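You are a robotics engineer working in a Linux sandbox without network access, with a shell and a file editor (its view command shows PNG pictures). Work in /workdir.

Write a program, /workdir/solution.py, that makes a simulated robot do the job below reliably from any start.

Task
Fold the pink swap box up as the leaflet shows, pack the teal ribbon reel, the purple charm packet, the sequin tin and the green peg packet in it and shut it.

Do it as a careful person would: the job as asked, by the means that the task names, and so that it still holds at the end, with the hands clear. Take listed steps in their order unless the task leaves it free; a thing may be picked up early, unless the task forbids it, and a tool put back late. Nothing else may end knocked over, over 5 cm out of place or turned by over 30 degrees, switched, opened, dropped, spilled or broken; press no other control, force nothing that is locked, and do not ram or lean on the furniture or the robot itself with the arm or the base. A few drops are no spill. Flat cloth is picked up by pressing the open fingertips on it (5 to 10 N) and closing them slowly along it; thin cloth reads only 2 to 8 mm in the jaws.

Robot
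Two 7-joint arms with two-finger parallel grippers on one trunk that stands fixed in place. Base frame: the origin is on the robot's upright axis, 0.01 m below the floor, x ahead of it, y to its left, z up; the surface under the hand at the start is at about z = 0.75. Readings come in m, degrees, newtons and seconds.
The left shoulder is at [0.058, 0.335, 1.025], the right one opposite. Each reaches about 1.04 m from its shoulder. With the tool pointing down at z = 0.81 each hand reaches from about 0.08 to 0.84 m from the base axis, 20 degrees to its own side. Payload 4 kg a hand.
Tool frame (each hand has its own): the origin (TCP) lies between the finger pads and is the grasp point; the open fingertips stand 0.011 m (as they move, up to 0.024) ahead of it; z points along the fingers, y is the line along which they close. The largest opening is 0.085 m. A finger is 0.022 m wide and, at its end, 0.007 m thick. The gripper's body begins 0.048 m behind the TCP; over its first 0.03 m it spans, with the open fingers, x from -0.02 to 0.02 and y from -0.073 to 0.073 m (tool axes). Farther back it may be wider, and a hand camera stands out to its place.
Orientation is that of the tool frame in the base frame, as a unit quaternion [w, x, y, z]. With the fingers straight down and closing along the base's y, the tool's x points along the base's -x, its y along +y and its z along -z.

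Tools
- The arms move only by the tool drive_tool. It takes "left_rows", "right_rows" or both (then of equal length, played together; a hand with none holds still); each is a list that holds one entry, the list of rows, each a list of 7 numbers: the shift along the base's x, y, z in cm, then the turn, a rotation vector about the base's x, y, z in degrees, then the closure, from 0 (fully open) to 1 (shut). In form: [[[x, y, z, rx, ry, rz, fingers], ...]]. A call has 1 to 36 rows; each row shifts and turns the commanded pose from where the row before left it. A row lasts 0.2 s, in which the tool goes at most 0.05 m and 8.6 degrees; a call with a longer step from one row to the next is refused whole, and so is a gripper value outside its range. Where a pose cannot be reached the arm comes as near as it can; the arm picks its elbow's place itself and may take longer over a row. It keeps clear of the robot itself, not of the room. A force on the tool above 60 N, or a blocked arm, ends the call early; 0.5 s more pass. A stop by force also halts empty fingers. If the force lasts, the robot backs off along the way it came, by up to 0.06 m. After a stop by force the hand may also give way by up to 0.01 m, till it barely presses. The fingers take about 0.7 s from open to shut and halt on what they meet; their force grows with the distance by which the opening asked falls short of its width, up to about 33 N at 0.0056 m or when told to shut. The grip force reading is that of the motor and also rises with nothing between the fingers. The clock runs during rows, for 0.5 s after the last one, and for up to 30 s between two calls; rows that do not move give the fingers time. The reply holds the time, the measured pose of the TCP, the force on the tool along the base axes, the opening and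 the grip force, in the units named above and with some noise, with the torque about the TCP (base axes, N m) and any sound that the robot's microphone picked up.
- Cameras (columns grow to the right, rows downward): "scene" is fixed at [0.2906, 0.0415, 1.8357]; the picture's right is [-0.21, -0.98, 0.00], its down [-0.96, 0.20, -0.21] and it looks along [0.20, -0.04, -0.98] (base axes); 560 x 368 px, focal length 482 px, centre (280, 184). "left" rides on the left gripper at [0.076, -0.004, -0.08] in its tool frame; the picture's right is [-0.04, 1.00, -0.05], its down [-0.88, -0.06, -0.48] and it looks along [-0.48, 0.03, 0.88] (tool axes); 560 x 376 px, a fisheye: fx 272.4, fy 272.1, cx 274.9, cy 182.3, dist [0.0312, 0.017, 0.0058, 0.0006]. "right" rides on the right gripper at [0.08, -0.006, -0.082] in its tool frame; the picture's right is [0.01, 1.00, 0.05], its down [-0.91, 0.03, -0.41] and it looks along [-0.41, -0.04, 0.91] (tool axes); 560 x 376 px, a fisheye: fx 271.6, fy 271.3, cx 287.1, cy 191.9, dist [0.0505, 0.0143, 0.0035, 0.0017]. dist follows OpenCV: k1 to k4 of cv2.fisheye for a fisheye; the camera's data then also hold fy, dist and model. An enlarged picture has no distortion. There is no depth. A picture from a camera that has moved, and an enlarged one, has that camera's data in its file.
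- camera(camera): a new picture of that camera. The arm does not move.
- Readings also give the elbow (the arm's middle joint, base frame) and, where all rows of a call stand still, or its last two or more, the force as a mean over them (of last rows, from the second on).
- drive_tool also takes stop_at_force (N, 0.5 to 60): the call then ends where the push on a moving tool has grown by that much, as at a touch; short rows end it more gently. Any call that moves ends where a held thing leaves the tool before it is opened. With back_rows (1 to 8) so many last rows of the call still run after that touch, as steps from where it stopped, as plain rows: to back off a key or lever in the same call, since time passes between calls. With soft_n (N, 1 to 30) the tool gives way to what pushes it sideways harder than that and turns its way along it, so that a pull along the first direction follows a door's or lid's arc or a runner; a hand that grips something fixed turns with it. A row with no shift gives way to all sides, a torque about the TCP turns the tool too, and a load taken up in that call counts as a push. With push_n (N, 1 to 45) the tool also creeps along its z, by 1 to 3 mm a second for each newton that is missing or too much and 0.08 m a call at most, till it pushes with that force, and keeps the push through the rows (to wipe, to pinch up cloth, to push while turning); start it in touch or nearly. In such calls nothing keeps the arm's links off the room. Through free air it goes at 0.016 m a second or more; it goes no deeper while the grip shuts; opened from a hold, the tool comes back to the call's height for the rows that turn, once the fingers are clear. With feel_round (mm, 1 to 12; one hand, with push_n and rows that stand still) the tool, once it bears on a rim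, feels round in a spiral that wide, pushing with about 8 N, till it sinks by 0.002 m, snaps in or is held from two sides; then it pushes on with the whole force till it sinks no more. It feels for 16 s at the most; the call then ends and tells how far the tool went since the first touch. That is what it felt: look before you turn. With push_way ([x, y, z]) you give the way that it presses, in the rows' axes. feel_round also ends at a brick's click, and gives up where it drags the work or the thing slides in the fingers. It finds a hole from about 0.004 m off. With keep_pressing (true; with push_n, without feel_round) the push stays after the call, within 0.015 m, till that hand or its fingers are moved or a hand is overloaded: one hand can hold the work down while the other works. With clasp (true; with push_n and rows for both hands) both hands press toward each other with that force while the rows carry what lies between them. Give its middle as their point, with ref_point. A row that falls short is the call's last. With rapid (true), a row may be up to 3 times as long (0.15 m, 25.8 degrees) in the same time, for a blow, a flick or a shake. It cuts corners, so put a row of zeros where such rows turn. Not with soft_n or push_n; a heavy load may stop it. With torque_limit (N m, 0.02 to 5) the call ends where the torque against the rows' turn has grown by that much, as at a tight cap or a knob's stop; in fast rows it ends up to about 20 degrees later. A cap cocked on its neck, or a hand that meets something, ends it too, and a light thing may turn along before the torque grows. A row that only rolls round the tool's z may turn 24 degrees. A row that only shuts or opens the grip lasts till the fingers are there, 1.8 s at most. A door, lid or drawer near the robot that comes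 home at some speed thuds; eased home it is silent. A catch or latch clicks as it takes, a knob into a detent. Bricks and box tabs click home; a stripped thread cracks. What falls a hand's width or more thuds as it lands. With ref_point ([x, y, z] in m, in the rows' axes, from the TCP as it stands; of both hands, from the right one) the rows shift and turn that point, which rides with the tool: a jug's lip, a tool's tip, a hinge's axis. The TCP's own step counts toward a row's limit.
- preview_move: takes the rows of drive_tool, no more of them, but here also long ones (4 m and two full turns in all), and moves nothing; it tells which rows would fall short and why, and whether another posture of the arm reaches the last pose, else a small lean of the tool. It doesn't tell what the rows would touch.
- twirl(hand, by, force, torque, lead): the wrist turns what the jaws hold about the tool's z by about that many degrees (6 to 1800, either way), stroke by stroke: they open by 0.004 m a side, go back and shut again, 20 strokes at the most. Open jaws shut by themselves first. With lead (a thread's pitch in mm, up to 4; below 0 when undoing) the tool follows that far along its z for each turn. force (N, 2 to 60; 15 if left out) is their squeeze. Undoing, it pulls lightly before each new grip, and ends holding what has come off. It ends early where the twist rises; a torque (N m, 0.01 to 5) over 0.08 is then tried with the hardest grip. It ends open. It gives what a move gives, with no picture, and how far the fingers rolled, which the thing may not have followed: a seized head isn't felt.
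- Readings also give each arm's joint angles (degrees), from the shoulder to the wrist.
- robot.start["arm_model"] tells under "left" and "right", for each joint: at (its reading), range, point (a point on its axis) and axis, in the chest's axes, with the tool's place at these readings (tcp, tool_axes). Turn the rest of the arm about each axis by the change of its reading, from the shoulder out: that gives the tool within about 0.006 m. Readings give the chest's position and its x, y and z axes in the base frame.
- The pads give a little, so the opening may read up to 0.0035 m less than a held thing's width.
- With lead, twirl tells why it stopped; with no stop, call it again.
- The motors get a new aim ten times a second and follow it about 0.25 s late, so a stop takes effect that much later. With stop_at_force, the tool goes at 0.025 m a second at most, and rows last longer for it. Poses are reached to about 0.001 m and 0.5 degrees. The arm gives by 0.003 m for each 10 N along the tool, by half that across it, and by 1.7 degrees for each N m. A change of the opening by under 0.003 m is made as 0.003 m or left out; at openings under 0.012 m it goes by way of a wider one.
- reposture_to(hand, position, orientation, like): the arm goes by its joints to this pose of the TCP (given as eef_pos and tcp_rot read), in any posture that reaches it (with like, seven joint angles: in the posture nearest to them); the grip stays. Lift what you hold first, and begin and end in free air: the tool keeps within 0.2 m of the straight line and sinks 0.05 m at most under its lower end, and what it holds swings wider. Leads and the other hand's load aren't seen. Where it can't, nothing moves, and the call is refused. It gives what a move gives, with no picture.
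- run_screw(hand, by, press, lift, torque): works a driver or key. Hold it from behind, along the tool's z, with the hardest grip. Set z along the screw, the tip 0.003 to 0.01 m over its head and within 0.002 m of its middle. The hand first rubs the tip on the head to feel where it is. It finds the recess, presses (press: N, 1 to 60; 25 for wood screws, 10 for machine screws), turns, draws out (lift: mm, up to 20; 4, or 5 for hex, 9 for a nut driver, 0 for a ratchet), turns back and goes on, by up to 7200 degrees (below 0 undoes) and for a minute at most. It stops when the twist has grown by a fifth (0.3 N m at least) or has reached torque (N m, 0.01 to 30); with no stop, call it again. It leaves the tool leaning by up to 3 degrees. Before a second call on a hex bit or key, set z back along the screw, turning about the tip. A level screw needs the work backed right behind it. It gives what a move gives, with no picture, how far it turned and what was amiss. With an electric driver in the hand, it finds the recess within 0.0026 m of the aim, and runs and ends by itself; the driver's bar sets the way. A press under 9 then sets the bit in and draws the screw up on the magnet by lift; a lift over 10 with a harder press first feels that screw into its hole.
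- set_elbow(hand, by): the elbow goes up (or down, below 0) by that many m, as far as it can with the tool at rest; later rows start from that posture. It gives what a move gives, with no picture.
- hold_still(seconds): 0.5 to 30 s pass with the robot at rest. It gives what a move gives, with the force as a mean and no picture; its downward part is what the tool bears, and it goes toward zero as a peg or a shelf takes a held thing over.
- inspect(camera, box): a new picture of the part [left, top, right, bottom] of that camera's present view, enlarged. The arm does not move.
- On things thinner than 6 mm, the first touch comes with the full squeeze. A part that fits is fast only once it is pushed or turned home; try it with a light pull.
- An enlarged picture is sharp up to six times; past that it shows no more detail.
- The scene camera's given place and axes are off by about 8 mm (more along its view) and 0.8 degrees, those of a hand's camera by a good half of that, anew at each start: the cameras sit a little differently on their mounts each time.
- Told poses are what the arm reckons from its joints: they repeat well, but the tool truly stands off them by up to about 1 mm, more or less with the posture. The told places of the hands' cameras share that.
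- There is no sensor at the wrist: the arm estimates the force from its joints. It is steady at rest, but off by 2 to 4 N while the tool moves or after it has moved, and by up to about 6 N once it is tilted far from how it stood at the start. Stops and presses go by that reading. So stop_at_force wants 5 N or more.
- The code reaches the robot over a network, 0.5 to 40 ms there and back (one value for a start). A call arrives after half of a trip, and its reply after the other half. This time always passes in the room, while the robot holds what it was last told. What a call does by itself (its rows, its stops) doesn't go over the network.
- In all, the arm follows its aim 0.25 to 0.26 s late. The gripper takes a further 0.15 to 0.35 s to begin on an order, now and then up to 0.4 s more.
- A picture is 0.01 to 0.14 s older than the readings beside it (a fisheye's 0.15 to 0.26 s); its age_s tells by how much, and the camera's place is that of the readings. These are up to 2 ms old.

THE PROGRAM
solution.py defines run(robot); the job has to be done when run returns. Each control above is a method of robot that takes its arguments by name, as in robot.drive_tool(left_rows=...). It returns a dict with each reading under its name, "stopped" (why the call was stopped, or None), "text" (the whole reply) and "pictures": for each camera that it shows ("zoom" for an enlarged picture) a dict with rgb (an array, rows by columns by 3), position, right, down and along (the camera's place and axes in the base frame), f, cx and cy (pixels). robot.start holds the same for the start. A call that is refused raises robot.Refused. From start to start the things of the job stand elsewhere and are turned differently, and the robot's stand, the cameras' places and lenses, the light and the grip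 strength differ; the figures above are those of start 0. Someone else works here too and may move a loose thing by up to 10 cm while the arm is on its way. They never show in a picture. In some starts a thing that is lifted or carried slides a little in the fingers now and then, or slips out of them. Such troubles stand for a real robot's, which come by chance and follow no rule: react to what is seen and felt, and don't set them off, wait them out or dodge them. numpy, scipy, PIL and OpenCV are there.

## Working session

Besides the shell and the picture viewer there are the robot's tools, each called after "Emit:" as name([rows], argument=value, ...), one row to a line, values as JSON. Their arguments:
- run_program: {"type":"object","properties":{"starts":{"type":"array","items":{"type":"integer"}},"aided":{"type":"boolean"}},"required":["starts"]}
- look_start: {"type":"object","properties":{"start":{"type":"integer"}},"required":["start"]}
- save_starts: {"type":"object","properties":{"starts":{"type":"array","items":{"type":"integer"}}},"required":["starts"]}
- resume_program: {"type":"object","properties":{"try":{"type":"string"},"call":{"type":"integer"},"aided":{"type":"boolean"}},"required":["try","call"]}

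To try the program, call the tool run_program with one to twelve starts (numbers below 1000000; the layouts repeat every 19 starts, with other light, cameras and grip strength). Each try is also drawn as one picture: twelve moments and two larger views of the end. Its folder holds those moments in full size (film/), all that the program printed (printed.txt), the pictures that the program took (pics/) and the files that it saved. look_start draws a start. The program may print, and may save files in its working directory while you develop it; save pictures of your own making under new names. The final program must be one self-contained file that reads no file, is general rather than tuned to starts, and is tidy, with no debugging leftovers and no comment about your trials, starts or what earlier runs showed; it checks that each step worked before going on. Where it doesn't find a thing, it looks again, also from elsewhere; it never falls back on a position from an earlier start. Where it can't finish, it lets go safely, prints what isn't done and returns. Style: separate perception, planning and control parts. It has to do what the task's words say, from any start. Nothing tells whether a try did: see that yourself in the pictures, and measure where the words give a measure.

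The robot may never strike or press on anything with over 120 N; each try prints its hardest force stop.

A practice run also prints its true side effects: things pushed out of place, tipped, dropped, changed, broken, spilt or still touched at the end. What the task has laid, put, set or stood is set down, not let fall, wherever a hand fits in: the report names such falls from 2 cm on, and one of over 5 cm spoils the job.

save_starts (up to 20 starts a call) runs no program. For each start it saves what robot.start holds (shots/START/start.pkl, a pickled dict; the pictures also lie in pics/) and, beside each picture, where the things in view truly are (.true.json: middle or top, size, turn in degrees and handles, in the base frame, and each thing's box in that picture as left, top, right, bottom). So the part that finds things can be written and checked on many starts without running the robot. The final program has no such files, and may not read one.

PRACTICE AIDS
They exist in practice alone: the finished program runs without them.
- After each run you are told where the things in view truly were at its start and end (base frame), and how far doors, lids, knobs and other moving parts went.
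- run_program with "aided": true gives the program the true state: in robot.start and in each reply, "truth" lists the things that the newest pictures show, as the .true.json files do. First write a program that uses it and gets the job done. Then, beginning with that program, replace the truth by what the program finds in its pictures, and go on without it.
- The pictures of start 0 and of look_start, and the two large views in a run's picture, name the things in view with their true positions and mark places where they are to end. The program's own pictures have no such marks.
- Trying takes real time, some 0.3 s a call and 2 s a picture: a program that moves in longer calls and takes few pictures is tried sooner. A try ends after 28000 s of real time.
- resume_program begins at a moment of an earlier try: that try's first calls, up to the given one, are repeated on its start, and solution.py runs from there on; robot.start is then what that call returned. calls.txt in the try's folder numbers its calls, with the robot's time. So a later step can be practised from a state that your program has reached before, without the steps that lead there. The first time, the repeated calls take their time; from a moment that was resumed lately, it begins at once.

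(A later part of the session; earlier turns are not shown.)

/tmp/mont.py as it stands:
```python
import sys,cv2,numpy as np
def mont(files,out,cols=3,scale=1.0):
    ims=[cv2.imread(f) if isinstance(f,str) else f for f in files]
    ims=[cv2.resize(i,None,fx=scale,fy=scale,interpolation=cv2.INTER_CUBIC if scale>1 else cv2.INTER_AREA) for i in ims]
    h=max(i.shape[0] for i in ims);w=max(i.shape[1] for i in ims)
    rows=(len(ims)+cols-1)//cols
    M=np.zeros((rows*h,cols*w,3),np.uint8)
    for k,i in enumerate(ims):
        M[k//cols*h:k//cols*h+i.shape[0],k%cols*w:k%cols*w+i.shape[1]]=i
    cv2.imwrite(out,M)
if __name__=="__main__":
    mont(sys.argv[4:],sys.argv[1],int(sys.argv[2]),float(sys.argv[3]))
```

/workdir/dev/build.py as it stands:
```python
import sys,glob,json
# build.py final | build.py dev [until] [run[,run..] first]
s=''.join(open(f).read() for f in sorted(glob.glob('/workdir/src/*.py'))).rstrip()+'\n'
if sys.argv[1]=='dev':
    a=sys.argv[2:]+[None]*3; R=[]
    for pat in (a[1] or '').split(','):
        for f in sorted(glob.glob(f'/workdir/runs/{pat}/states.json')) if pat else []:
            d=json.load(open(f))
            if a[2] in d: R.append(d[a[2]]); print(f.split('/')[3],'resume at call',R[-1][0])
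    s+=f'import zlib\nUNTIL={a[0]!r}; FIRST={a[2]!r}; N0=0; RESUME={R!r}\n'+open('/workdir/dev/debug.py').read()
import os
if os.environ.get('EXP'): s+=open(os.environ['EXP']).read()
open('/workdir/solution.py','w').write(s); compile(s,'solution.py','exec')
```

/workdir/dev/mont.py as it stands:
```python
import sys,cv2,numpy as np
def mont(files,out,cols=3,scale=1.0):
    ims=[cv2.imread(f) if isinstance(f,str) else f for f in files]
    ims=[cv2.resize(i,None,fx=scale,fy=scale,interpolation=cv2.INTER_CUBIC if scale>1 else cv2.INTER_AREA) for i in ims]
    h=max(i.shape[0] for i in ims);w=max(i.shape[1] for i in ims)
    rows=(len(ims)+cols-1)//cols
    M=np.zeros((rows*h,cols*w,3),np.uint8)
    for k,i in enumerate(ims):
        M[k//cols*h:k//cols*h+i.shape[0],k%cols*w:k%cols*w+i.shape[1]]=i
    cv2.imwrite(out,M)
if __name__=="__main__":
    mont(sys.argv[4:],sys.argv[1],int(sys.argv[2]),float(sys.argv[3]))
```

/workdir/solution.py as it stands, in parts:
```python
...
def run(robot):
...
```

Emit:
run_program(starts=[95,98,99,102,103,105,107,111,113,96])

```text
start 95: the program ran to its end; ended at 963 s after 458 calls; force stops 0; side effects: none; picture: runs/074_start95/film.png
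truly, at the start (base frame, m): pink swap box middle [0.48, 0.058, 0.751], turned -176.0 degrees; teal ribbon reel middle [0.595, 0.382, 0.759], turned 146.0 degrees; pink swap box inside top [0.48, 0.057, 0.753], turned -176.0 degrees; purple charm packet middle [0.643, -0.376, 0.759], turned -118.0 degrees; sequin tin middle [0.426, 0.412, 0.76], turned 52.0 degrees; green peg packet middle [0.497, -0.311, 0.758], turned 176.0 degrees; pink swap box inner wall middle [0.47, 0.223, 0.751], turned to 0.0 degrees (shut 90.0, open 0.0); pink swap box wall top middle [0.471, 0.196, 0.751], turned to -0.0 degrees (shut 90.0, open 0.0); pink swap box front wall middle [0.473, 0.169, 0.751], turned to -0.0 degrees (shut 90.0, open 0.0); pink swap box right front ear middle [0.368, 0.164, 0.751], turned to -0.0 degrees (shut 90.0, open 0.0); pink swap box left front ear middle [0.578, 0.177, 0.751], turned to -0.0 degrees (shut 90.0, open 0.0); pink swap box right lid wing middle [0.398, -0.167, 0.751], turned to 0.0 degrees (shut 90.0, open 0.0); pink swap box lid middle [0.493, -0.158, 0.751], turned to 0.0 degrees (shut 90.0, open 0.0); pink swap box lid flap middle [0.5, -0.258, 0.751], turned to 0.0 degrees (shut 90.0, open 0.0); pink swap box right back ear middle [0.382, -0.058, 0.751], turned to 0.0 degrees (shut 90.0, open 0.0); pink swap box back wall middle [0.487, -0.052, 0.751], turned to -0.0 degrees (shut 90.0, open 0.0)
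truly, at the end (base frame, m): pink swap box inside top [0.437, 0.04, 0.753], turned -176.0 degrees; pink swap box wall top middle [0.431, 0.125, 0.799], turned to 89.5 degrees (shut 90.0, open 0.0); pink swap box front wall middle [0.431, 0.129, 0.776], turned to 89.4 degrees (shut 90.0, open 0.0); pink swap box inner wall middle [0.431, 0.122, 0.776], turned to 89.9 degrees (shut 90.0, open 0.0); pink swap box lid flap middle [0.432, 0.117, 0.777], turned to 85.7 degrees (shut 90.0, open 0.0); pink swap box lid middle [0.438, 0.035, 0.798], turned to 93.7 degrees (shut 90.0, open 0.0); pink swap box back wall middle [0.444, -0.045, 0.776], turned to 87.4 degrees (shut 90.0, open 0.0); pink swap box left side middle [0.518, 0.048, 0.776], turned to 90.5 degrees (shut 90.0, open 0.0); pink swap box left lid wing middle [0.513, 0.043, 0.779], turned to 93.0 degrees (shut 90.0, open 0.0); pink swap box right lid wing middle [0.362, 0.032, 0.779], turned to 94.5 degrees (shut 90.0, open 0.0); pink swap box right side middle [0.356, 0.036, 0.776], turned to 90.0 degrees (shut 90.0, open 0.0)
truly, parts that move: pink swap box inner wall turns from 90 (shut) to 0 (open) degrees: 0 at the start, 0 to 108.2 on the way, 89.9 at the end; pink swap box wall top turns from 90 (shut) to 0 (open) degrees: -0 at the start, -0.1 to 97.3 on the way, 89.5 at the end; pink swap box front wall turns from 90 (shut) to 0 (open) degrees: -0 at the start, -0.1 to 90.7 on the way, 89.4 at the end; pink swap box right front ear turns from 90 (shut) to 0 (open) degrees: -0 at the start, -63 to 159.1 on the way, 89.6 at the end; pink swap box left front ear turns from 90 (shut) to 0 (open) degrees: -0 at the start, -68 to 162.2 on the way, 89.6 at the end; pink swap box right lid wing turns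 from 90 (shut) to 0 (open) degrees: 0 at the start, 0 to 158.5 on the way, 94.5 at the end; pink swap box lid turns from 90 (shut) to 0 (open) degrees: 0 at the start, -1.8 to 93.7 on the way, 93.7 at the end; pink swap box lid flap turns from 90 (shut) to 0 (open) degrees: 0 at the start, 0 to 113.5 on the way, 85.7 at the end

start 98: the program ran to its end; ended at 993 s after 469 calls; force stops 0; side effects: none; picture: runs/074_start98/film.png
truly, at the start (base frame, m): pink swap box middle [0.651, -0.078, 0.732], turned 163.0 degrees; teal ribbon reel middle [0.571, 0.129, 0.74], turned -70.0 degrees; pink swap box inside top [0.65, -0.08, 0.733], turned 163.0 degrees; purple charm packet middle [0.803, -0.53, 0.739], turned -82.0 degrees; sequin tin middle [0.673, 0.239, 0.739], turned -127.0 degrees; green peg packet middle [0.481, -0.498, 0.739], turned -66.0 degrees; pink swap box right front ear middle [0.583, 0.06, 0.732], turned to -0.0 degrees (shut 90.0, open 0.0); pink swap box inner wall middle [0.699, 0.08, 0.732], turned to 0.0 degrees (shut 90.0, open 0.0); pink swap box wall top middle [0.691, 0.054, 0.732], turned to -0.0 degrees (shut 90.0, open 0.0); pink swap box right side middle [0.55, -0.047, 0.732], turned to 0.0 degrees (shut 90.0, open 0.0); pink swap box front wall middle [0.683, 0.028, 0.732], turned to -0.0 degrees (shut 90.0, open 0.0); pink swap box lid flap middle [0.558, -0.382, 0.732], turned to 0.0 degrees (shut 90.0, open 0.0); pink swap box lid middle [0.588, -0.285, 0.732], turned to 0.0 degrees (shut 90.0, open 0.0); pink swap box right lid wing middle [0.495, -0.26, 0.732], turned to 0.0 degrees (shut 90.0, open 0.0); pink swap box left lid wing middle [0.678, -0.316, 0.732], turned to 0.0 degrees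 (shut 90.0, open 0.0); pink swap box left front ear middle [0.785, -0.002, 0.732], turned to -0.0 degrees (shut 90.0, open 0.0)
truly, at the end (base frame, m): pink swap box middle [0.582, 0.045, 0.732], turned -179.0 degrees; pink swap box inside top [0.582, 0.043, 0.733], turned -179.0 degrees; pink swap box right front ear middle [0.528, 0.127, 0.756], turned to 89.6 degrees (shut 90.0, open 0.0); pink swap box wall top middle [0.581, 0.128, 0.78], turned to 87.7 degrees (shut 90.0, open 0.0); pink swap box front wall middle [0.581, 0.132, 0.756], turned to 89.4 degrees (shut 90.0, open 0.0); pink swap box inner wall middle [0.581, 0.125, 0.756], turned to 91.5 degrees (shut 90.0, open 0.0); pink swap box lid flap middle [0.581, 0.12, 0.757], turned to 85.9 degrees (shut 90.0, open 0.0); pink swap box right side middle [0.501, 0.043, 0.756], turned to 90.0 degrees (shut 90.0, open 0.0); pink swap box right lid wing middle [0.507, 0.039, 0.759], turned to 94.4 degrees (shut 90.0, open 0.0); pink swap box lid middle [0.582, 0.038, 0.778], turned to 93.7 degrees (shut 90.0, open 0.0); pink swap box back wall middle [0.584, -0.043, 0.756], turned to 87.5 degrees (shut 90.0, open 0.0)
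truly, parts that move: pink swap box right front ear turns from 90 (shut) to 0 (open) degrees: -0 at the start, -58.8 to 160.9 on the way, 89.6 at the end; pink swap box inner wall turns from 90 (shut) to 0 (open) degrees: 0 at the start, 0 to 108.8 on the way, 91.5 at the end; pink swap box wall top turns from 90 (shut) to 0 (open) degrees: -0 at the start, -0.1 to 97.1 on the way, 87.7 at the end; pink swap box right side turns from 90 (shut) to 0 (open) degrees: 0 at the start, 0 to 154.7 on the way, 90 at the end; pink swap box front wall turns from 90 (shut) to 0 (open) degrees: -0 at the start, -0.1 to 90.6 on the way, 89.4 at the end; pink swap box lid flap turns from 90 (shut) to 0 (open) degrees: 0 at the start, 0 to 114.1 on the way, 85.9 at the end; pink swap box lid turns from 90 (shut) to 0 (open) degrees: 0 at the start, -2.1 to 93.7 on the way, 93.7 at the end; pink swap box right lid wing turns from 90 (shut) to 0 (open) degrees: 0 at the start, 0 to 158.7 on the way, 94.4 at the end

start 99: the program ran to its end; ended at 1030 s after 479 calls; force stops 1, the hardest at 60 N; side effects: none; picture: runs/074_start99/film.png
truly, at the start (base frame, m): pink swap box middle [0.403, 0.144, 0.74], turned 176.0 degrees; teal ribbon reel middle [0.498, -0.17, 0.748], turned 130.0 degrees; pink swap box inside top [0.403, 0.143, 0.742], turned 176.0 degrees; purple charm packet middle [0.349, 0.444, 0.748], turned -146.0 degrees; sequin tin middle [0.609, 0.437, 0.749], turned -64.0 degrees; green peg packet middle [0.589, -0.348, 0.748], turned 144.0 degrees; pink swap box inner wall middle [0.416, 0.309, 0.74], turned to 0.0 degrees (shut 90.0, open 0.0); pink swap box wall top middle [0.414, 0.282, 0.74], turned to -0.0 degrees (shut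 90.0, open 0.0); pink swap box front wall middle [0.412, 0.255, 0.74], turned to -0.0 degrees (shut 90.0, open 0.0); pink swap box left front ear middle [0.517, 0.249, 0.74], turned to -0.0 degrees (shut 90.0, open 0.0); pink swap box left lid wing middle [0.482, -0.082, 0.74], turned to 0.0 degrees (shut 90.0, open 0.0); pink swap box lid middle [0.387, -0.071, 0.74], turned to 0.0 degrees (shut 90.0, open 0.0); pink swap box right front ear middle [0.307, 0.264, 0.74], turned to -0.0 degrees (shut 90.0, open 0.0); pink swap box left back ear middle [0.5, 0.027, 0.74], turned to 0.0 degrees (shut 90.0, open 0.0); pink swap box lid flap middle [0.38, -0.172, 0.74], turned to 0.0 degrees (shut 90.0, open 0.0); pink swap box back wall middle [0.395, 0.034, 0.74], turned to -0.0 degrees (shut 90.0, open 0.0)
truly, at the end (base frame, m): pink swap box middle [0.43, 0.042, 0.74], turned 179.0 degrees; pink swap box wall top middle [0.431, 0.126, 0.788], turned to 94.9 degrees (shut 90.0, open 0.0); pink swap box front wall middle [0.431, 0.129, 0.764], turned to 89.5 degrees (shut 90.0, open 0.0); pink swap box inner wall middle [0.431, 0.123, 0.764], turned to 85.6 degrees (shut 90.0, open 0.0); pink swap box lid flap middle [0.431, 0.118, 0.769], turned to 85.5 degrees (shut 90.0, open 0.0); pink swap box left front ear middle [0.484, 0.125, 0.764], turned to 89.6 degrees (shut 90.0, open 0.0); pink swap box lid middle [0.43, 0.035, 0.788], turned to 92.6 degrees (shut 90.0, open 0.0); pink swap box back wall middle [0.429, -0.045, 0.764], turned to 87.4 degrees (shut 90.0, open 0.0); pink swap box left lid wing middle [0.506, 0.037, 0.77], turned to 94.3 degrees (shut 90.0, open 0.0); pink swap box left side middle [0.512, 0.041, 0.764], turned to 90.0 degrees (shut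 90.0, open 0.0); pink swap box right lid wing middle [0.354, 0.039, 0.77], turned to 93.7 degrees (shut 90.0, open 0.0); pink swap box right side middle [0.349, 0.043, 0.764], turned to 89.9 degrees (shut 90.0, open 0.0)
truly, parts that move: pink swap box inner wall turns from 90 (shut) to 0 (open) degrees: 0 at the start, 0 to 109.1 on the way, 85.6 at the end; pink swap box wall top turns from 90 (shut) to 0 (open) degrees: -0 at the start, -0 to 97.1 on the way, 94.9 at the end; pink swap box front wall turns from 90 (shut) to 0 (open) degrees: -0 at the start, -0 to 90.9 on the way, 89.5 at the end; pink swap box left front ear turns from 90 (shut) to 0 (open) degrees: -0 at the start, -68.2 to 163 on the way, 89.6 at the end; pink swap box left lid wing turns from 90 (shut) to 0 (open) degrees: 0 at the start, 0 to 159.1 on the way, 94.3 at the end; pink swap box lid turns from 90 (shut) to 0 (open) degrees: 0 at the start, -2.2 to 92.7 on the way, 92.6 at the end; pink swap box right front ear turns from 90 (shut) to 0 (open) degrees: -0 at the start, -56.9 to 159.8 on the way, 89.6 at the end; pink swap box left back ear turns from 90 (shut) to 0 (open) degrees: 0 at the start, -68.2 to 158.5 on the way, 89.4 at the end

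start 102: the program ran to its end; ended at 1024 s after 479 calls; force stops 0; side effects: none; picture: runs/074_start102/film.png
truly, at the start (base frame, m): pink swap box middle [0.518, -0.134, 0.737], turned -175.0 degrees; teal ribbon reel middle [0.554, -0.576, 0.745], turned -37.0 degrees; pink swap box inside top [0.519, -0.136, 0.738], turned -175.0 degrees; purple charm packet middle [0.684, 0.081, 0.744], turned -19.0 degrees; sequin tin middle [0.46, -0.522, 0.745], turned 178.0 degrees; green peg packet middle [0.573, 0.115, 0.745], turned 162.0 degrees; pink swap box right front ear middle [0.403, -0.031, 0.737], turned to -0.0 degrees (shut 90.0, open 0.0); pink swap box lid flap middle [0.546, -0.45, 0.737], turned to 0.0 degrees (shut 90.0, open 0.0); pink swap box wall top middle [0.506, 0.004, 0.737], turned to -0.0 degrees (shut 90.0, open 0.0); pink swap box inner wall middle [0.504, 0.031, 0.737], turned to 0.0 degrees (shut 90.0, open 0.0); pink swap box front wall middle [0.509, -0.024, 0.737], turned to -0.0 degrees (shut 90.0, open 0.0); pink swap box right side middle [0.413, -0.143, 0.737], turned to 0.0 degrees (shut 90.0, open 0.0); pink swap box lid middle [0.537, -0.349, 0.737], turned to 0.0 degrees (shut 90.0, open 0.0); pink swap box right lid wing middle [0.442, -0.361, 0.737], turned to 0.0 degrees (shut 90.0, open 0.0); pink swap box left lid wing middle [0.633, -0.344, 0.737], turned to 0.0 degrees (shut 90.0, open 0.0); pink swap box left front ear middle [0.614, -0.013, 0.737], turned to -0.0 degrees (shut 90.0, open 0.0)
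truly, at the end (base frame, m): pink swap box inside top [0.554, 0.043, 0.738], turned 180.0 degrees; pink swap box wall top middle [0.555, 0.128, 0.785], turned to 89.2 degrees (shut 90.0, open 0.0); pink swap box front wall middle [0.555, 0.132, 0.761], turned to 89.5 degrees (shut 90.0, open 0.0); pink swap box inner wall middle [0.555, 0.125, 0.761], turned to 91.3 degrees (shut 90.0, open 0.0); pink swap box lid flap middle [0.555, 0.121, 0.766], turned to 85.7 degrees (shut 90.0, open 0.0); pink swap box right side middle [0.473, 0.046, 0.761], turned to 90.5 degrees (shut 90.0, open 0.0); pink swap box right lid wing middle [0.478, 0.042, 0.766], turned to 92.4 degrees (shut 90.0, open 0.0); pink swap box lid middle [0.554, 0.038, 0.785], turned to 92.5 degrees (shut 90.0, open 0.0); pink swap box back wall middle [0.554, -0.043, 0.761], turned to 87.3 degrees (shut 90.0, open 0.0); pink swap box left lid wing middle [0.631, 0.04, 0.766], turned to 91.0 degrees (shut 90.0, open 0.0); pink swap box left side middle [0.636, 0.044, 0.761], turned to 89.3 degrees (shut 90.0, open 0.0)
truly, parts that move: pink swap box right front ear turns from 90 (shut) to 0 (open) degrees: -0 at the start, -66.5 to 167.4 on the way, 89.6 at the end; pink swap box lid flap turns from 90 (shut) to 0 (open) degrees: 0 at the start, 0 to 109.7 on the way, 85.7 at the end; pink swap box wall top turns from 90 (shut) to 0 (open) degrees: -0 at the start, -0 to 95.7 on the way, 89.2 at the end; pink swap box inner wall turns from 90 (shut) to 0 (open) degrees: 0 at the start, 0 to 108.5 on the way, 91.3 at the end; pink swap box front wall turns from 90 (shut) to 0 (open) degrees: -0 at the start, -0 to 90.5 on the way, 89.5 at the end; pink swap box right side turns from 90 (shut)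 to 0 (open) degrees: 0 at the start, 0 to 157 on the way, 90.5 at the end; pink swap box lid turns from 90 (shut) to 0 (open) degrees: 0 at the start, -2 to 92.6 on the way, 92.5 at the end; pink swap box right lid wing turns from 90 (shut) to 0 (open) degrees: 0 at the start, 0 to 156.8 on the way, 92.4 at the end

start 103: the program ran to its end; ended at 920 s after 437 calls; force stops 0; side effects: none; picture: runs/074_start103/film.png
truly, at the start (base frame, m): pink swap box middle [0.506, -0.081, 0.744], turned -9.0 degrees; teal ribbon reel middle [0.555, -0.381, 0.753], turned -37.0 degrees; pink swap box inside top [0.507, -0.079, 0.746], turned -9.0 degrees; purple charm packet middle [0.757, 0.379, 0.752], turned 137.0 degrees; sequin tin middle [0.372, -0.297, 0.752], turned 35.0 degrees; green peg packet middle [0.627, 0.373, 0.751], turned -50.0 degrees; pink swap box inner wall middle [0.481, -0.244, 0.744], turned to 0.0 degrees (shut 90.0, open 0.0); pink swap box wall top middle [0.485, -0.217, 0.744], turned to -0.0 degrees (shut 90.0, open 0.0); pink swap box front wall middle [0.489, -0.19, 0.744], turned to -0.0 degrees (shut 90.0, open 0.0); pink swap box right front ear middle [0.593, -0.208, 0.744], turned to -0.0 degrees (shut 90.0, open 0.0); pink swap box left front ear middle [0.385, -0.175, 0.744], turned to -0.0 degrees (shut 90.0, open 0.0); pink swap box lid middle [0.54, 0.133, 0.744], turned to 0.0 degrees (shut 90.0, open 0.0); pink swap box lid flap middle [0.556, 0.233, 0.744], turned to 0.0 degrees (shut 90.0, open 0.0); pink swap box left lid wing middle [0.446, 0.151, 0.744], turned to 0.0 degrees (shut 90.0, open 0.0); pink swap box right lid wing middle [0.635, 0.121, 0.744], turned to 0.0 degrees (shut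 90.0, open 0.0); pink swap box back wall middle [0.524, 0.029, 0.744], turned to -0.0 degrees (shut 90.0, open 0.0)
truly, at the end (base frame, m): pink swap box middle [0.512, -0.052, 0.744], turned -3.0 degrees; teal ribbon reel middle [0.555, -0.022, 0.756], turned -34.0 degrees; pink swap box inside top [0.512, -0.05, 0.746], turned -3.0 degrees; purple charm packet middle [0.542, -0.085, 0.755], turned 177.0 degrees; sequin tin middle [0.476, -0.017, 0.755], turned 49.0 degrees; green peg packet middle [0.476, -0.083, 0.754], turned -4.0 degrees; pink swap box wall top middle [0.507, -0.135, 0.792], turned to 89.4 degrees (shut 90.0, open 0.0); pink swap box left front ear middle [0.455, -0.132, 0.768], turned to 89.6 degrees (shut 90.0, open 0.0); pink swap box front wall middle [0.507, -0.139, 0.769], turned to 89.4 degrees (shut 90.0, open 0.0); pink swap box inner wall middle [0.507, -0.132, 0.769], turned to 90.9 degrees (shut 90.0, open 0.0); pink swap box lid flap middle [0.508, -0.128, 0.768], turned to 84.3 degrees (shut 90.0, open 0.0); pink swap box right front ear middle [0.559, -0.138, 0.768], turned to 89.6 degrees (shut 90.0, open 0.0); pink swap box lid middle [0.513, -0.045, 0.79], turned to 94.1 degrees (shut 90.0, open 0.0); pink swap box left side middle [0.431, -0.047, 0.769], turned to 89.9 degrees (shut 90.0, open 0.0); pink swap box left lid wing middle [0.437, -0.043, 0.771], turned to 93.5 degrees (shut 90.0, open 0.0); pink swap box left back ear middle [0.463, 0.035, 0.768], turned to 89.4 degrees (shut 90.0, open 0.0)
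truly, parts that move: pink swap box inner wall turns from 90 (shut) to 0 (open) degrees: 0 at the start, 0 to 108.8 on the way, 90.9 at the end; pink swap box wall top turns from 90 (shut) to 0 (open) degrees: -0 at the start, -0.2 to 97.5 on the way, 89.4 at the end; pink swap box front wall turns from 90 (shut) to 0 (open) degrees: -0 at the start, -0.1 to 90.6 on the way, 89.4 at the end; pink swap box right front ear turns from 90 (shut) to 0 (open) degrees: -0 at the start, -55.5 to 160.1 on the way, 89.6 at the end; pink swap box left front ear turns from 90 (shut) to 0 (open) degrees: -0 at the start, -57 to 160.6 on the way, 89.6 at the end; pink swap box lid turns from 90 (shut) to 0 (open) degrees: 0 at the start, -1.9 to 94.1 on the way, 94.1 at the end; pink swap box lid flap turns from 90 (shut) to 0 (open) degrees: 0 at the start, 0 to 110.4 on the way, 84.3 at the end; pink swap box left lid wing turns from 90 (shut) to 0 (open) degrees: 0 at the start, 0 to 157.3 on the way, 93.5 at the end

start 105: the program ran to its end; ended at 1018 s after 474 calls; force stops 1, the hardest at 60 N; side effects: none; picture: runs/074_start105/film.png
truly, at the start (base frame, m): pink swap box middle [0.484, -0.096, 0.744], turned -20.0 degrees; teal ribbon reel middle [0.745, -0.366, 0.752], turned 37.0 degrees; pink swap box inside top [0.484, -0.094, 0.746], turned -20.0 degrees; purple charm packet middle [0.494, 0.484, 0.752], turned 62.0 degrees; sequin tin middle [0.48, 0.365, 0.753], turned -105.0 degrees; green peg packet middle [0.454, -0.385, 0.752], turned -6.0 degrees; pink swap box right front ear middle [0.544, -0.237, 0.744], turned to -0.0 degrees (shut 90.0, open 0.0); pink swap box front wall middle [0.446, -0.2, 0.744], turned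 to -0.0 degrees (shut 90.0, open 0.0); pink swap box wall top middle [0.436, -0.225, 0.744], turned to -0.0 degrees (shut 90.0, open 0.0); pink swap box inner wall middle [0.427, -0.251, 0.744], turned to 0.0 degrees (shut 90.0, open 0.0); pink swap box right side middle [0.583, -0.132, 0.744], turned to 0.0 degrees (shut 90.0, open 0.0); pink swap box left front ear middle [0.346, -0.165, 0.744], turned to -0.0 degrees (shut 90.0, open 0.0); pink swap box left side middle [0.385, -0.059, 0.744], turned to 0.0 degrees (shut 90.0, open 0.0); pink swap box right back ear middle [0.621, -0.028, 0.744], turned to 0.0 degrees (shut 90.0, open 0.0); pink swap box back wall middle [0.522, 0.008, 0.744], turned to -0.0 degrees (shut 90.0, open 0.0); pink swap box left lid wing middle [0.469, 0.143, 0.744], turned to 0.0 degrees (shut 90.0, open 0.0)
truly, at the end (base frame, m): pink swap box middle [0.431, -0.046, 0.744], turned -2.0 degrees; teal ribbon reel middle [0.472, -0.014, 0.755], turned 37.0 degrees; pink swap box inside top [0.432, -0.044, 0.746], turned -2.0 degrees; purple charm packet middle [0.469, -0.076, 0.755], turned 0.0 degrees; sequin tin middle [0.392, -0.011, 0.756], turned -131.0 degrees; green peg packet middle [0.396, -0.077, 0.755], turned -3.0 degrees; pink swap box wall top middle [0.428, -0.13, 0.792], turned to 93.8 degrees (shut 90.0, open 0.0); pink swap box front wall middle [0.428, -0.133, 0.768], turned to 89.5 degrees (shut 90.0, open 0.0); pink swap box right front ear middle [0.48, -0.132, 0.768], turned to 89.6 degrees (shut 90.0, open 0.0); pink swap box inner wall middle [0.428, -0.126, 0.768], turned to 86.8 degrees (shut 90.0, open 0.0); pink swap box lid flap middle [0.428, -0.122, 0.773], turned to 85.6 degrees (shut 90.0, open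 0.0); pink swap box left front ear middle [0.376, -0.127, 0.768], turned to 89.6 degrees (shut 90.0, open 0.0); pink swap box lid middle [0.432, -0.039, 0.792], turned to 92.5 degrees (shut 90.0, open 0.0); pink swap box right lid wing middle [0.507, -0.045, 0.774], turned to 94.8 degrees (shut 90.0, open 0.0); pink swap box back wall middle [0.435, 0.042, 0.768], turned to 87.3 degrees (shut 90.0, open 0.0); pink swap box right side middle [0.513, -0.049, 0.768], turned to 90.6 degrees (shut 90.0, open 0.0)
truly, parts that move: pink swap box right front ear turns from 90 (shut) to 0 (open) degrees: -0 at the start, -68.1 to 162.8 on the way, 89.6 at the end; pink swap box front wall turns from 90 (shut) to 0 (open) degrees: -0 at the start, -0 to 90.8 on the way, 89.5 at the end; pink swap box wall top turns from 90 (shut) to 0 (open) degrees: -0 at the start, -0 to 96.8 on the way, 93.8 at the end; pink swap box inner wall turns from 90 (shut) to 0 (open) degrees: 0 at the start, 0 to 108.5 on the way, 86.8 at the end; pink swap box right side turns from 90 (shut) to 0 (open) degrees: 0 at the start, 0 to 157.6 on the way, 90.6 at the end; pink swap box left front ear turns from 90 (shut) to 0 (open) degrees: -0 at the start, -54 to 162.8 on the way, 89.6 at the end; pink swap box left side turns from 90 (shut) to 0 (open) degrees: 0 at the start, 0 to 153.3 on the way, 89.8 at the end; pink swap box right back ear turns from 90 (shut) to 0 (open) degrees: 0 at the start, -68 to 160.4 on the way, 89.4 at the end

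start 107: the program ran to its end; ended at 923 s after 441 calls; force stops 0; side effects: none; picture: runs/074_start107/film.png
truly, at the start (base frame, m): pink swap box middle [0.502, 0.056, 0.733], turned 171.0 degrees; teal ribbon reel middle [0.709, 0.387, 0.741], turned 100.0 degrees; pink swap box inside top [0.502, 0.054, 0.734], turned 171.0 degrees; purple charm packet middle [0.603, -0.313, 0.741], turned 100.0 degrees; sequin tin middle [0.744, -0.311, 0.741], turned 29.0 degrees; green peg packet middle [0.437, 0.433, 0.741], turned 29.0 degrees; pink swap box inner wall middle [0.528, 0.219, 0.733], turned to 0.0 degrees (shut 90.0, open 0.0); pink swap box wall top middle [0.523, 0.193, 0.733], turned to -0.0 degrees (shut 90.0, open 0.0); pink swap box front wall middle [0.519, 0.166, 0.733], turned to -0.0 degrees (shut 90.0, open 0.0); pink swap box right front ear middle [0.415, 0.184, 0.733], turned to -0.0 degrees (shut 90.0, open 0.0); pink swap box left lid wing middle [0.562, -0.175, 0.733], turned to 0.0 degrees (shut 90.0, open 0.0); pink swap box lid middle [0.468, -0.157, 0.733], turned to 0.0 degrees (shut 90.0, open 0.0); pink swap box left front ear middle [0.624, 0.151, 0.733], turned to -0.0 degrees (shut 90.0, open 0.0); pink swap box left back ear middle [0.589, -0.069, 0.733], turned to 0.0 degrees (shut 90.0, open 0.0); pink swap box back wall middle [0.485, -0.053, 0.733], turned to -0.0 degrees (shut 90.0, open 0.0); pink swap box right side middle [0.397, 0.073, 0.733], turned to 0.0 degrees (shut 90.0, open 0.0)
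truly, at the end (base frame, m): pink swap box inside top [0.477, 0.044, 0.734], turned -180.0 degrees; pink swap box wall top middle [0.477, 0.13, 0.781], turned to 90.0 degrees (shut 90.0, open 0.0); pink swap box front wall middle [0.477, 0.133, 0.757], turned to 89.5 degrees (shut 90.0, open 0.0); pink swap box inner wall middle [0.477, 0.126, 0.757], turned to 90.5 degrees (shut 90.0, open 0.0); pink swap box lid flap middle [0.477, 0.122, 0.758], turned to 84.5 degrees (shut 90.0, open 0.0); pink swap box lid middle [0.477, 0.039, 0.779], turned to 93.7 degrees (shut 90.0, open 0.0); pink swap box right side middle [0.396, 0.046, 0.757], turned to 90.0 degrees (shut 90.0, open 0.0); pink swap box right lid wing middle [0.402, 0.042, 0.761], turned to 93.5 degrees (shut 90.0, open 0.0); pink swap box back wall middle [0.477, -0.042, 0.757], turned to 87.4 degrees (shut 90.0, open 0.0); pink swap box left lid wing middle [0.553, 0.042, 0.761], turned to 94.8 degrees (shut 90.0, open 0.0); pink swap box left side middle [0.559, 0.046, 0.757], turned to 90.0 degrees (shut 90.0, open 0.0)
truly, parts that move: pink swap box inner wall turns from 90 (shut) to 0 (open) degrees: 0 at the start, 0 to 108.8 on the way, 90.5 at the end; pink swap box wall top turns from 90 (shut) to 0 (open) degrees: -0 at the start, -0 to 96.6 on the way, 90 at the end; pink swap box front wall turns from 90 (shut) to 0 (open) degrees: -0 at the start, -0.1 to 90.7 on the way, 89.5 at the end; pink swap box right front ear turns from 90 (shut) to 0 (open) degrees: -0 at the start, -55.1 to 162.6 on the way, 89.6 at the end; pink swap box left lid wing turns from 90 (shut) to 0 (open) degrees: 0 at the start, 0 to 159.1 on the way, 94.8 at the end; pink swap box lid turns from 90 (shut) to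 0 (open) degrees: 0 at the start, -1.5 to 93.7 on the way, 93.7 at the end; pink swap box left front ear turns from 90 (shut) to 0 (open) degrees: -0 at the start, -66.7 to 160.1 on the way, 89.6 at the end; pink swap box left back ear turns from 90 (shut) to 0 (open) degrees: 0 at the start, -66.7 to 158 on the way, 89.4 at the end

start 111: the program ran to its end; ended at 949 s after 447 calls; force stops 0; side effects: none; picture: runs/074_start111/film.png
truly, at the start (base frame, m): pink swap box middle [0.482, 0.017, 0.74], turned -150.0 degrees; teal ribbon reel middle [0.474, 0.262, 0.748], turned -112.0 degrees; pink swap box inside top [0.483, 0.016, 0.741], turned -150.0 degrees; purple charm packet middle [0.484, -0.36, 0.747], turned -49.0 degrees; sequin tin middle [0.706, 0.224, 0.747], turned 162.0 degrees; green peg packet middle [0.455, -0.531, 0.748], turned 117.0 degrees; pink swap box right lid wing middle [0.508, -0.221, 0.74], turned to 0.0 degrees (shut 90.0, open 0.0); pink swap box lid flap middle [0.639, -0.258, 0.74], turned to 0.0 degrees (shut 90.0, open 0.0); pink swap box left front ear middle [0.517, 0.167, 0.74], turned to -0.0 degrees (shut 90.0, open 0.0); pink swap box left side middle [0.573, 0.07, 0.74], turned to 0.0 degrees (shut 90.0, open 0.0); pink swap box front wall middle [0.427, 0.113, 0.74], turned to -0.0 degrees (shut 90.0, open 0.0); pink swap box wall top middle [0.413, 0.137, 0.74], turned to -0.0 degrees (shut 90.0, open 0.0); pink swap box inner wall middle [0.4, 0.161, 0.74], turned to 0.0 degrees (shut 90.0, open 0.0); pink swap box lid middle [0.589, -0.171, 0.74], turned to 0.0 degrees (shut 90.0, open 0.0); pink swap box right back ear middle [0.445, -0.131, 0.74], turned to 0.0 degrees (shut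 90.0, open 0.0); pink swap box right front ear middle [0.334, 0.062, 0.74], turned to -0.0 degrees (shut 90.0, open 0.0)
truly, at the end (base frame, m): pink swap box middle [0.437, 0.046, 0.74], turned -179.0 degrees; pink swap box inside top [0.437, 0.044, 0.741], turned -179.0 degrees; pink swap box wall top middle [0.435, 0.129, 0.788], turned to 91.6 degrees (shut 90.0, open 0.0); pink swap box front wall middle [0.435, 0.133, 0.764], turned to 89.5 degrees (shut 90.0, open 0.0); pink swap box inner wall middle [0.435, 0.126, 0.764], turned to 88.9 degrees (shut 90.0, open 0.0); pink swap box left front ear middle [0.488, 0.13, 0.764], turned to 89.6 degrees (shut 90.0, open 0.0); pink swap box lid flap middle [0.435, 0.122, 0.766], turned to 84.8 degrees (shut 90.0, open 0.0); pink swap box lid middle [0.437, 0.039, 0.787], turned to 93.4 degrees (shut 90.0, open 0.0); pink swap box back wall middle [0.439, -0.042, 0.764], turned to 87.4 degrees (shut 90.0, open 0.0); pink swap box left side middle [0.519, 0.048, 0.764], turned to 90.0 degrees (shut 90.0, open 0.0); pink swap box left lid wing middle [0.513, 0.043, 0.768], turned to 93.1 degrees (shut 90.0, open 0.0); pink swap box right side middle [0.356, 0.044, 0.764], turned to 90.8 degrees (shut 90.0, open 0.0); pink swap box right lid wing middle [0.361, 0.04, 0.768], turned to 92.9 degrees (shut 90.0, open 0.0)
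truly, parts that move: pink swap box right lid wing turns from 90 (shut) to 0 (open) degrees: 0 at the start, 0 to 156 on the way, 92.9 at the end; pink swap box lid flap turns from 90 (shut) to 0 (open) degrees: 0 at the start, 0 to 110.2 on the way, 84.8 at the end; pink swap box left front ear turns from 90 (shut) to 0 (open) degrees: -0 at the start, -68.3 to 163.3 on the way, 89.6 at the end; pink swap box left side turns from 90 (shut) to 0 (open) degrees: 0 at the start, 0 to 157.6 on the way, 90 at the end; pink swap box front wall turns from 90 (shut) to 0 (open) degrees: -0 at the start, -0 to 90.8 on the way, 89.5 at the end; pink swap box wall top turns from 90 (shut) to 0 (open) degrees: -0 at the start, -0 to 97.3 on the way, 91.6 at the end; pink swap box inner wall turns from 90 (shut) to 0 (open) degrees: 0 at the start, 0 to 109 on the way, 88.9 at the end; pink swap box lid turns from 90 (shut) to 0 (open) degrees: 0 at the start, -1.9 to 93.4 on the way, 93.4 at the end

start 113: the program ran to its end; ended at 946 s after 436 calls; force stops 0; side effects: none; picture: runs/074_start113/film.png
truly, at the start (base frame, m): pink swap box middle [0.496, 0.243, 0.747], turned -170.0 degrees; teal ribbon reel middle [0.331, 0.603, 0.754], turned -108.0 degrees; pink swap box inside top [0.496, 0.241, 0.748], turned -170.0 degrees; purple charm packet middle [0.375, 0.028, 0.755], turned -67.0 degrees; sequin tin middle [0.644, -0.121, 0.755], turned -52.0 degrees; green peg packet middle [0.404, 0.517, 0.754], turned 35.0 degrees; pink swap box inner wall middle [0.467, 0.405, 0.747], turned to 0.0 degrees (shut 90.0, open 0.0); pink swap box wall top middle [0.471, 0.379, 0.747], turned to -0.0 degrees (shut 90.0, open 0.0); pink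 swap box right lid wing middle [0.44, 0.01, 0.747], turned to 0.0 degrees (shut 90.0, open 0.0); pink swap box right back ear middle [0.411, 0.116, 0.747], turned to 0.0 degrees (shut 90.0, open 0.0); pink swap box right front ear middle [0.372, 0.335, 0.747], turned to -0.0 degrees (shut 90.0, open 0.0); pink swap box front wall middle [0.476, 0.352, 0.747], turned to -0.0 degrees (shut 90.0, open 0.0); pink swap box lid middle [0.533, 0.03, 0.747], turned to 0.0 degrees (shut 90.0, open 0.0); pink swap box back wall middle [0.515, 0.133, 0.747], turned to -0.0 degrees (shut 90.0, open 0.0); pink swap box right side middle [0.392, 0.224, 0.747], turned to 0.0 degrees (shut 90.0, open 0.0); pink swap box left front ear middle [0.58, 0.372, 0.747], turned to -0.0 degrees (shut 90.0, open 0.0)
truly, at the end (base frame, m): pink swap box inside top [0.431, 0.04, 0.748], turned -176.0 degrees; pink swap box wall top middle [0.425, 0.125, 0.795], turned to 92.9 degrees (shut 90.0, open 0.0); pink swap box front wall middle [0.425, 0.129, 0.771], turned to 89.5 degrees (shut 90.0, open 0.0); pink swap box left front ear middle [0.477, 0.129, 0.771], turned to 89.6 degrees (shut 90.0, open 0.0); pink swap box inner wall middle [0.425, 0.122, 0.771], turned to 87.6 degrees (shut 90.0, open 0.0); pink swap box lid flap middle [0.426, 0.118, 0.774], turned to 85.0 degrees (shut 90.0, open 0.0); pink swap box lid middle [0.431, 0.035, 0.794], turned to 93.2 degrees (shut 90.0, open 0.0); pink swap box back wall middle [0.436, -0.046, 0.771], turned to 87.4 degrees (shut 90.0, open 0.0); pink swap box left side middle [0.512, 0.047, 0.771], turned to 90.0 degrees (shut 90.0, open 0.0); pink swap box left lid wing middle [0.507, 0.043, 0.775], turned to 92.2 degrees (shut 90.0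, open 0.0); pink swap box right lid wing middle [0.355, 0.033, 0.775], turned to 93.9 degrees (shut 90.0, open 0.0); pink swap box right side middle [0.349, 0.037, 0.771], turned to 90.0 degrees (shut 90.0, open 0.0); leaflet middle [0.819, 0.231, 0.878], turned -88.0 degrees
truly, parts that move: pink swap box inner wall turns from 90 (shut) to 0 (open) degrees: 0 at the start, 0 to 107.9 on the way, 87.6 at the end; pink swap box wall top turns from 90 (shut) to 0 (open) degrees: -0 at the start, -0.1 to 97 on the way, 92.9 at the end; pink swap box right lid wing turns from 90 (shut) to 0 (open) degrees: 0 at the start, 0 to 158.5 on the way, 93.9 at the end; pink swap box right back ear turns from 90 (shut) to 0 (open) degrees: 0 at the start, -56.8 to 161.8 on the way, 89.4 at the end; pink swap box right front ear turns from 90 (shut) to 0 (open) degrees: -0 at the start, -56.8 to 160.1 on the way, 89.6 at the end; pink swap box front wall turns from 90 (shut) to 0 (open) degrees: -0 at the start, -0.1 to 90.7 on the way, 89.5 at the end; pink swap box lid turns from 90 (shut) to 0 (open) degrees: 0 at the start, -2.2 to 93.2 on the way, 93.2 at the end; pink swap box back wall turns from 90 (shut) to 0 (open) degrees: -0 at the start, -0 to 90.5 on the way, 87.4 at the end

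start 96: the program ran to its end; ended at 990 s after 469 calls; force stops 0; side effects: none; picture: runs/074_start96/film.png
truly, at the start (base frame, m): pink swap box middle [0.507, -0.028, 0.746], turned -176.0 degrees; teal ribbon reel middle [0.609, 0.172, 0.754], turned -108.0 degrees; pink swap box inside top [0.507, -0.03, 0.747], turned -176.0 degrees; purple charm packet middle [0.825, 0.2, 0.753], turned 134.0 degrees; sequin tin middle [0.328, -0.415, 0.754], turned 6.0 degrees; green peg packet middle [0.43, -0.486, 0.754], turned 22.0 degrees; pink swap box right lid wing middle [0.428, -0.254, 0.746], turned to 0.0 degrees (shut 90.0, open 0.0); pink swap box lid middle [0.523, -0.244, 0.746], turned to 0.0 degrees (shut 90.0, open 0.0); pink swap box front wall middle [0.499, 0.082, 0.746], turned to -0.0 degrees (shut 90.0, open 0.0); pink swap box wall top middle [0.497, 0.11, 0.746], turned to -0.0 degrees (shut 90.0, open 0.0); pink swap box right front ear middle [0.393, 0.076, 0.746], turned to -0.0 degrees (shut 90.0, open 0.0); pink swap box inner wall middle [0.495, 0.137, 0.746], turned to 0.0 degrees (shut 90.0, open 0.0); pink swap box lid flap middle [0.531, -0.344, 0.746], turned to 0.0 degrees (shut 90.0, open 0.0); pink swap box right back ear middle [0.41, -0.146, 0.746], turned to 0.0 degrees (shut 90.0, open 0.0); pink swap box right side middle [0.402, -0.036, 0.746], turned to 0.0 degrees (shut 90.0, open 0.0); pink swap box back wall middle [0.516, -0.139, 0.746], turned to -0.0 degrees (shut 90.0, open 0.0)
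truly, at the end (base frame, m): pink swap box inside top [0.474, 0.048, 0.747], turned -179.0 degrees; pink swap box wall top middle [0.473, 0.133, 0.794], turned to 90.6 degrees (shut 90.0, open 0.0); pink swap box front wall middle [0.473, 0.136, 0.77], turned to 89.5 degrees (shut 90.0, open 0.0); pink swap box inner wall middle [0.473, 0.129, 0.77], turned to 89.9 degrees (shut 90.0, open 0.0); pink swap box lid flap middle [0.473, 0.125, 0.772], turned to 84.7 degrees (shut 90.0, open 0.0); pink swap box lid middle [0.474, 0.042, 0.792], turned to 93.5 degrees (shut 90.0, open 0.0); pink swap box right side middle [0.393, 0.048, 0.77], turned to 90.4 degrees (shut 90.0, open 0.0); leaflet middle [0.784, -0.244, 0.877], turned -110.0 degrees; pink swap box back wall middle [0.475, -0.038, 0.77], turned to 87.4 degrees (shut 90.0, open 0.0); pink swap box left lid wing middle [0.551, 0.046, 0.774], turned to 92.1 degrees (shut 90.0, open 0.0); pink swap box left side middle [0.556, 0.05, 0.77], turned to 90.0 degrees (shut 90.0, open 0.0)
truly, parts that move: pink swap box right lid wing turns from 90 (shut) to 0 (open) degrees: 0 at the start, 0 to 156.5 on the way, 92.5 at the end; pink swap box lid turns from 90 (shut) to 0 (open) degrees: 0 at the start, -1.6 to 93.5 on the way, 93.5 at the end; pink swap box front wall turns from 90 (shut) to 0 (open) degrees: -0 at the start, -0.1 to 90.8 on the way, 89.5 at the end; pink swap box wall top turns from 90 (shut) to 0 (open) degrees: -0 at the start, -0 to 97.1 on the way, 90.6 at the end; pink swap box right front ear turns from 90 (shut) to 0 (open) degrees: -0 at the start, -63.5 to 162.3 on the way, 89.6 at the end; pink swap box inner wall turns from 90 (shut) to 0 (open) degrees: 0 at the start, 0 to 108.7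 on the way, 89.9 at the end; pink swap box lid flap turns from 90 (shut) to 0 (open) degrees: 0 at the start, 0 to 109 on the way, 84.7 at the end; pink swap box right back ear turns from 90 (shut) to 0 (open) degrees: 0 at the start, -63.5 to 159.3 on the way, 89.4 at the end
```

```bash
cd /workdir && cp -r src dev/src_074 && cp solution.py dev/solution_074.py; for d in runs/074_*; do echo $d "$(cat $d/printed.txt | head -3)"; done; ls runs/074_start99; grep -v -E '^[0-9]+ [0-9.]+ s [a-z_]+$' runs/074_*/calls.txt | head -40
```

```text
runs/074_start102 
runs/074_start103 
runs/074_start105 
runs/074_start107 
runs/074_start111 
runs/074_start113 
runs/074_start95 
runs/074_start96 
runs/074_start98 
runs/074_start99 
calls.txt
film
film.png
pics
printed.txt
solution.py
```

View /workdir/runs/074_start99/film.png

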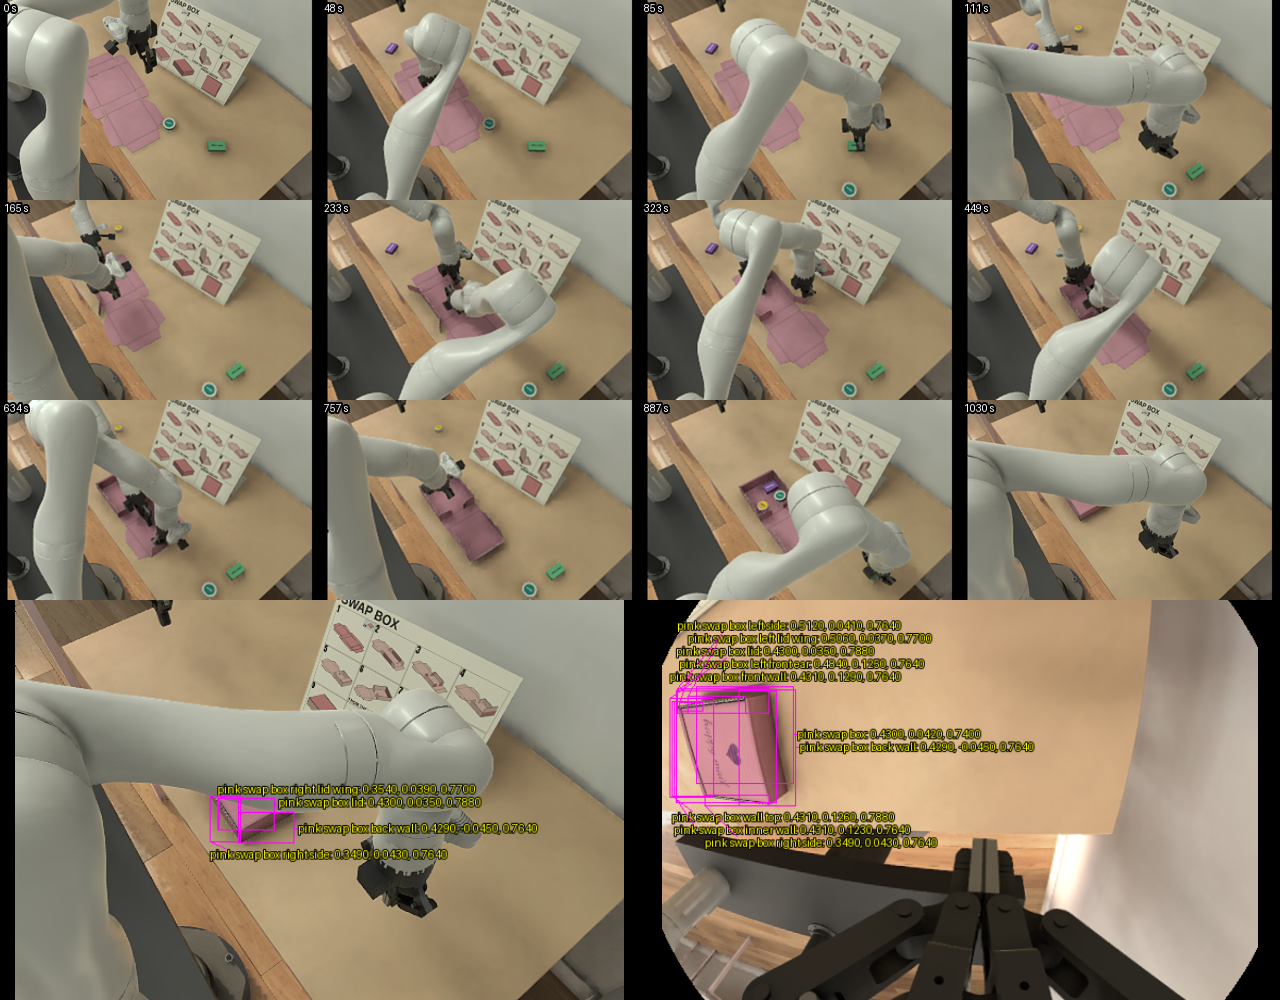

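```bash
cd /workdir && cmp solution.py dev/solution_074.py && python3 - <<'E'
import glob,subprocess
F=[]
for s in (95,96,98,99,102,103,105,107,111,113):
    P=sorted(glob.glob(f'runs/074_start{s}/pics/*.png'))
    F.append(P[-3]); print(s,[p.split('/')[-1] for p in P[-6:]])
subprocess.run(['python3','dev/mont.py','v/m.png','4','0.6']+F)
E
```

```text
95 ['455_left.png', '464_right.png', '466_right.png', '483_left.png', '495_left.png', '510_left.png']
96 ['466_left.png', '475_right.png', '477_right.png', '494_left.png', '505_left.png', '521_left.png']
98 ['466_left.png', '475_right.png', '477_right.png', '494_left.png', '506_left.png', '521_left.png']
99 ['476_left.png', '485_right.png', '487_right.png', '504_left.png', '516_left.png', '531_left.png']
102 ['475_left.png', '484_right.png', '486_right.png', '503_left.png', '515_left.png', '530_left.png']
103 ['432_right.png', '442_left.png', '444_left.png', '461_right.png', '472_right.png', '488_right.png']
105 ['472_right.png', '481_left.png', '483_left.png', '500_right.png', '511_right.png', '527_right.png']
107 ['436_left.png', '446_right.png', '448_right.png', '465_left.png', '476_left.png', '492_left.png']
111 ['443_left.png', '452_right.png', '454_right.png', '471_left.png', '483_left.png', '498_left.png']
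113 ['431_left.png', '440_right.png', '442_right.png', '459_left.png', '471_left.png', '486_left.png']
```

View /workdir/v/m.png

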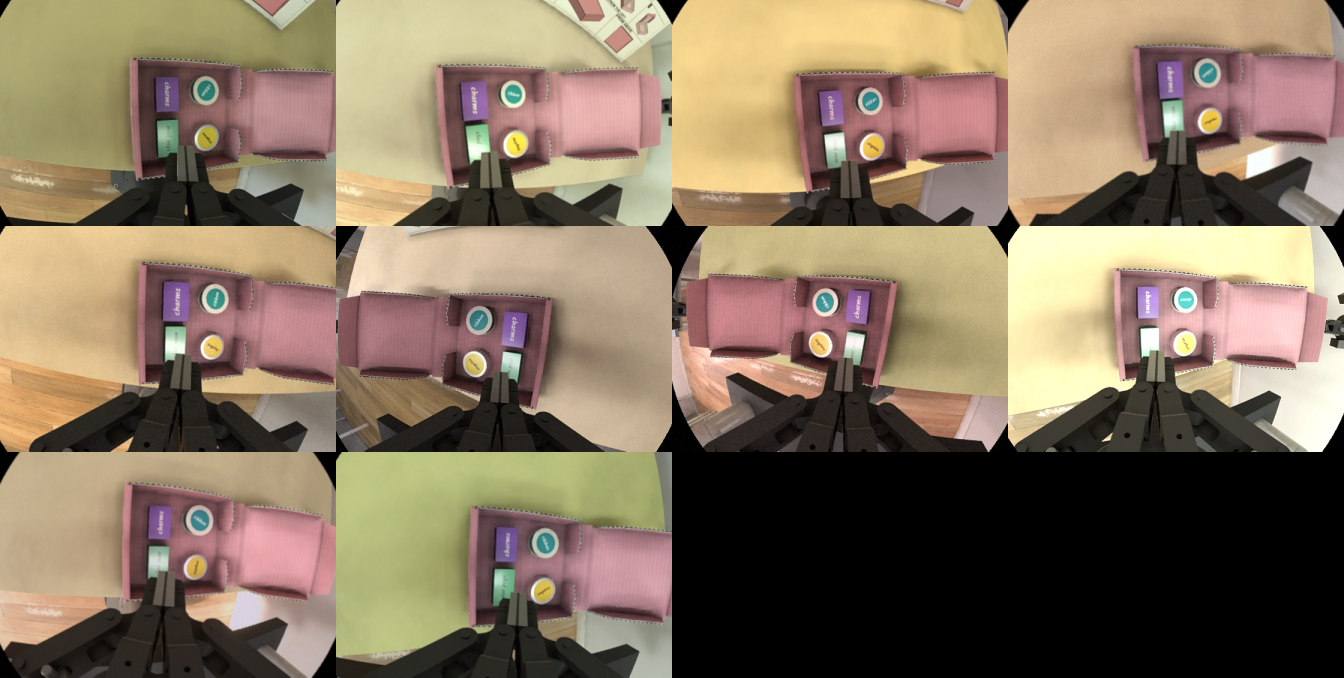

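```bash
cd /workdir && python3 dev/build.py dev x && python3 dev/smoke.py 2 | tail -2
```

```text
0 ok
1 ok
```

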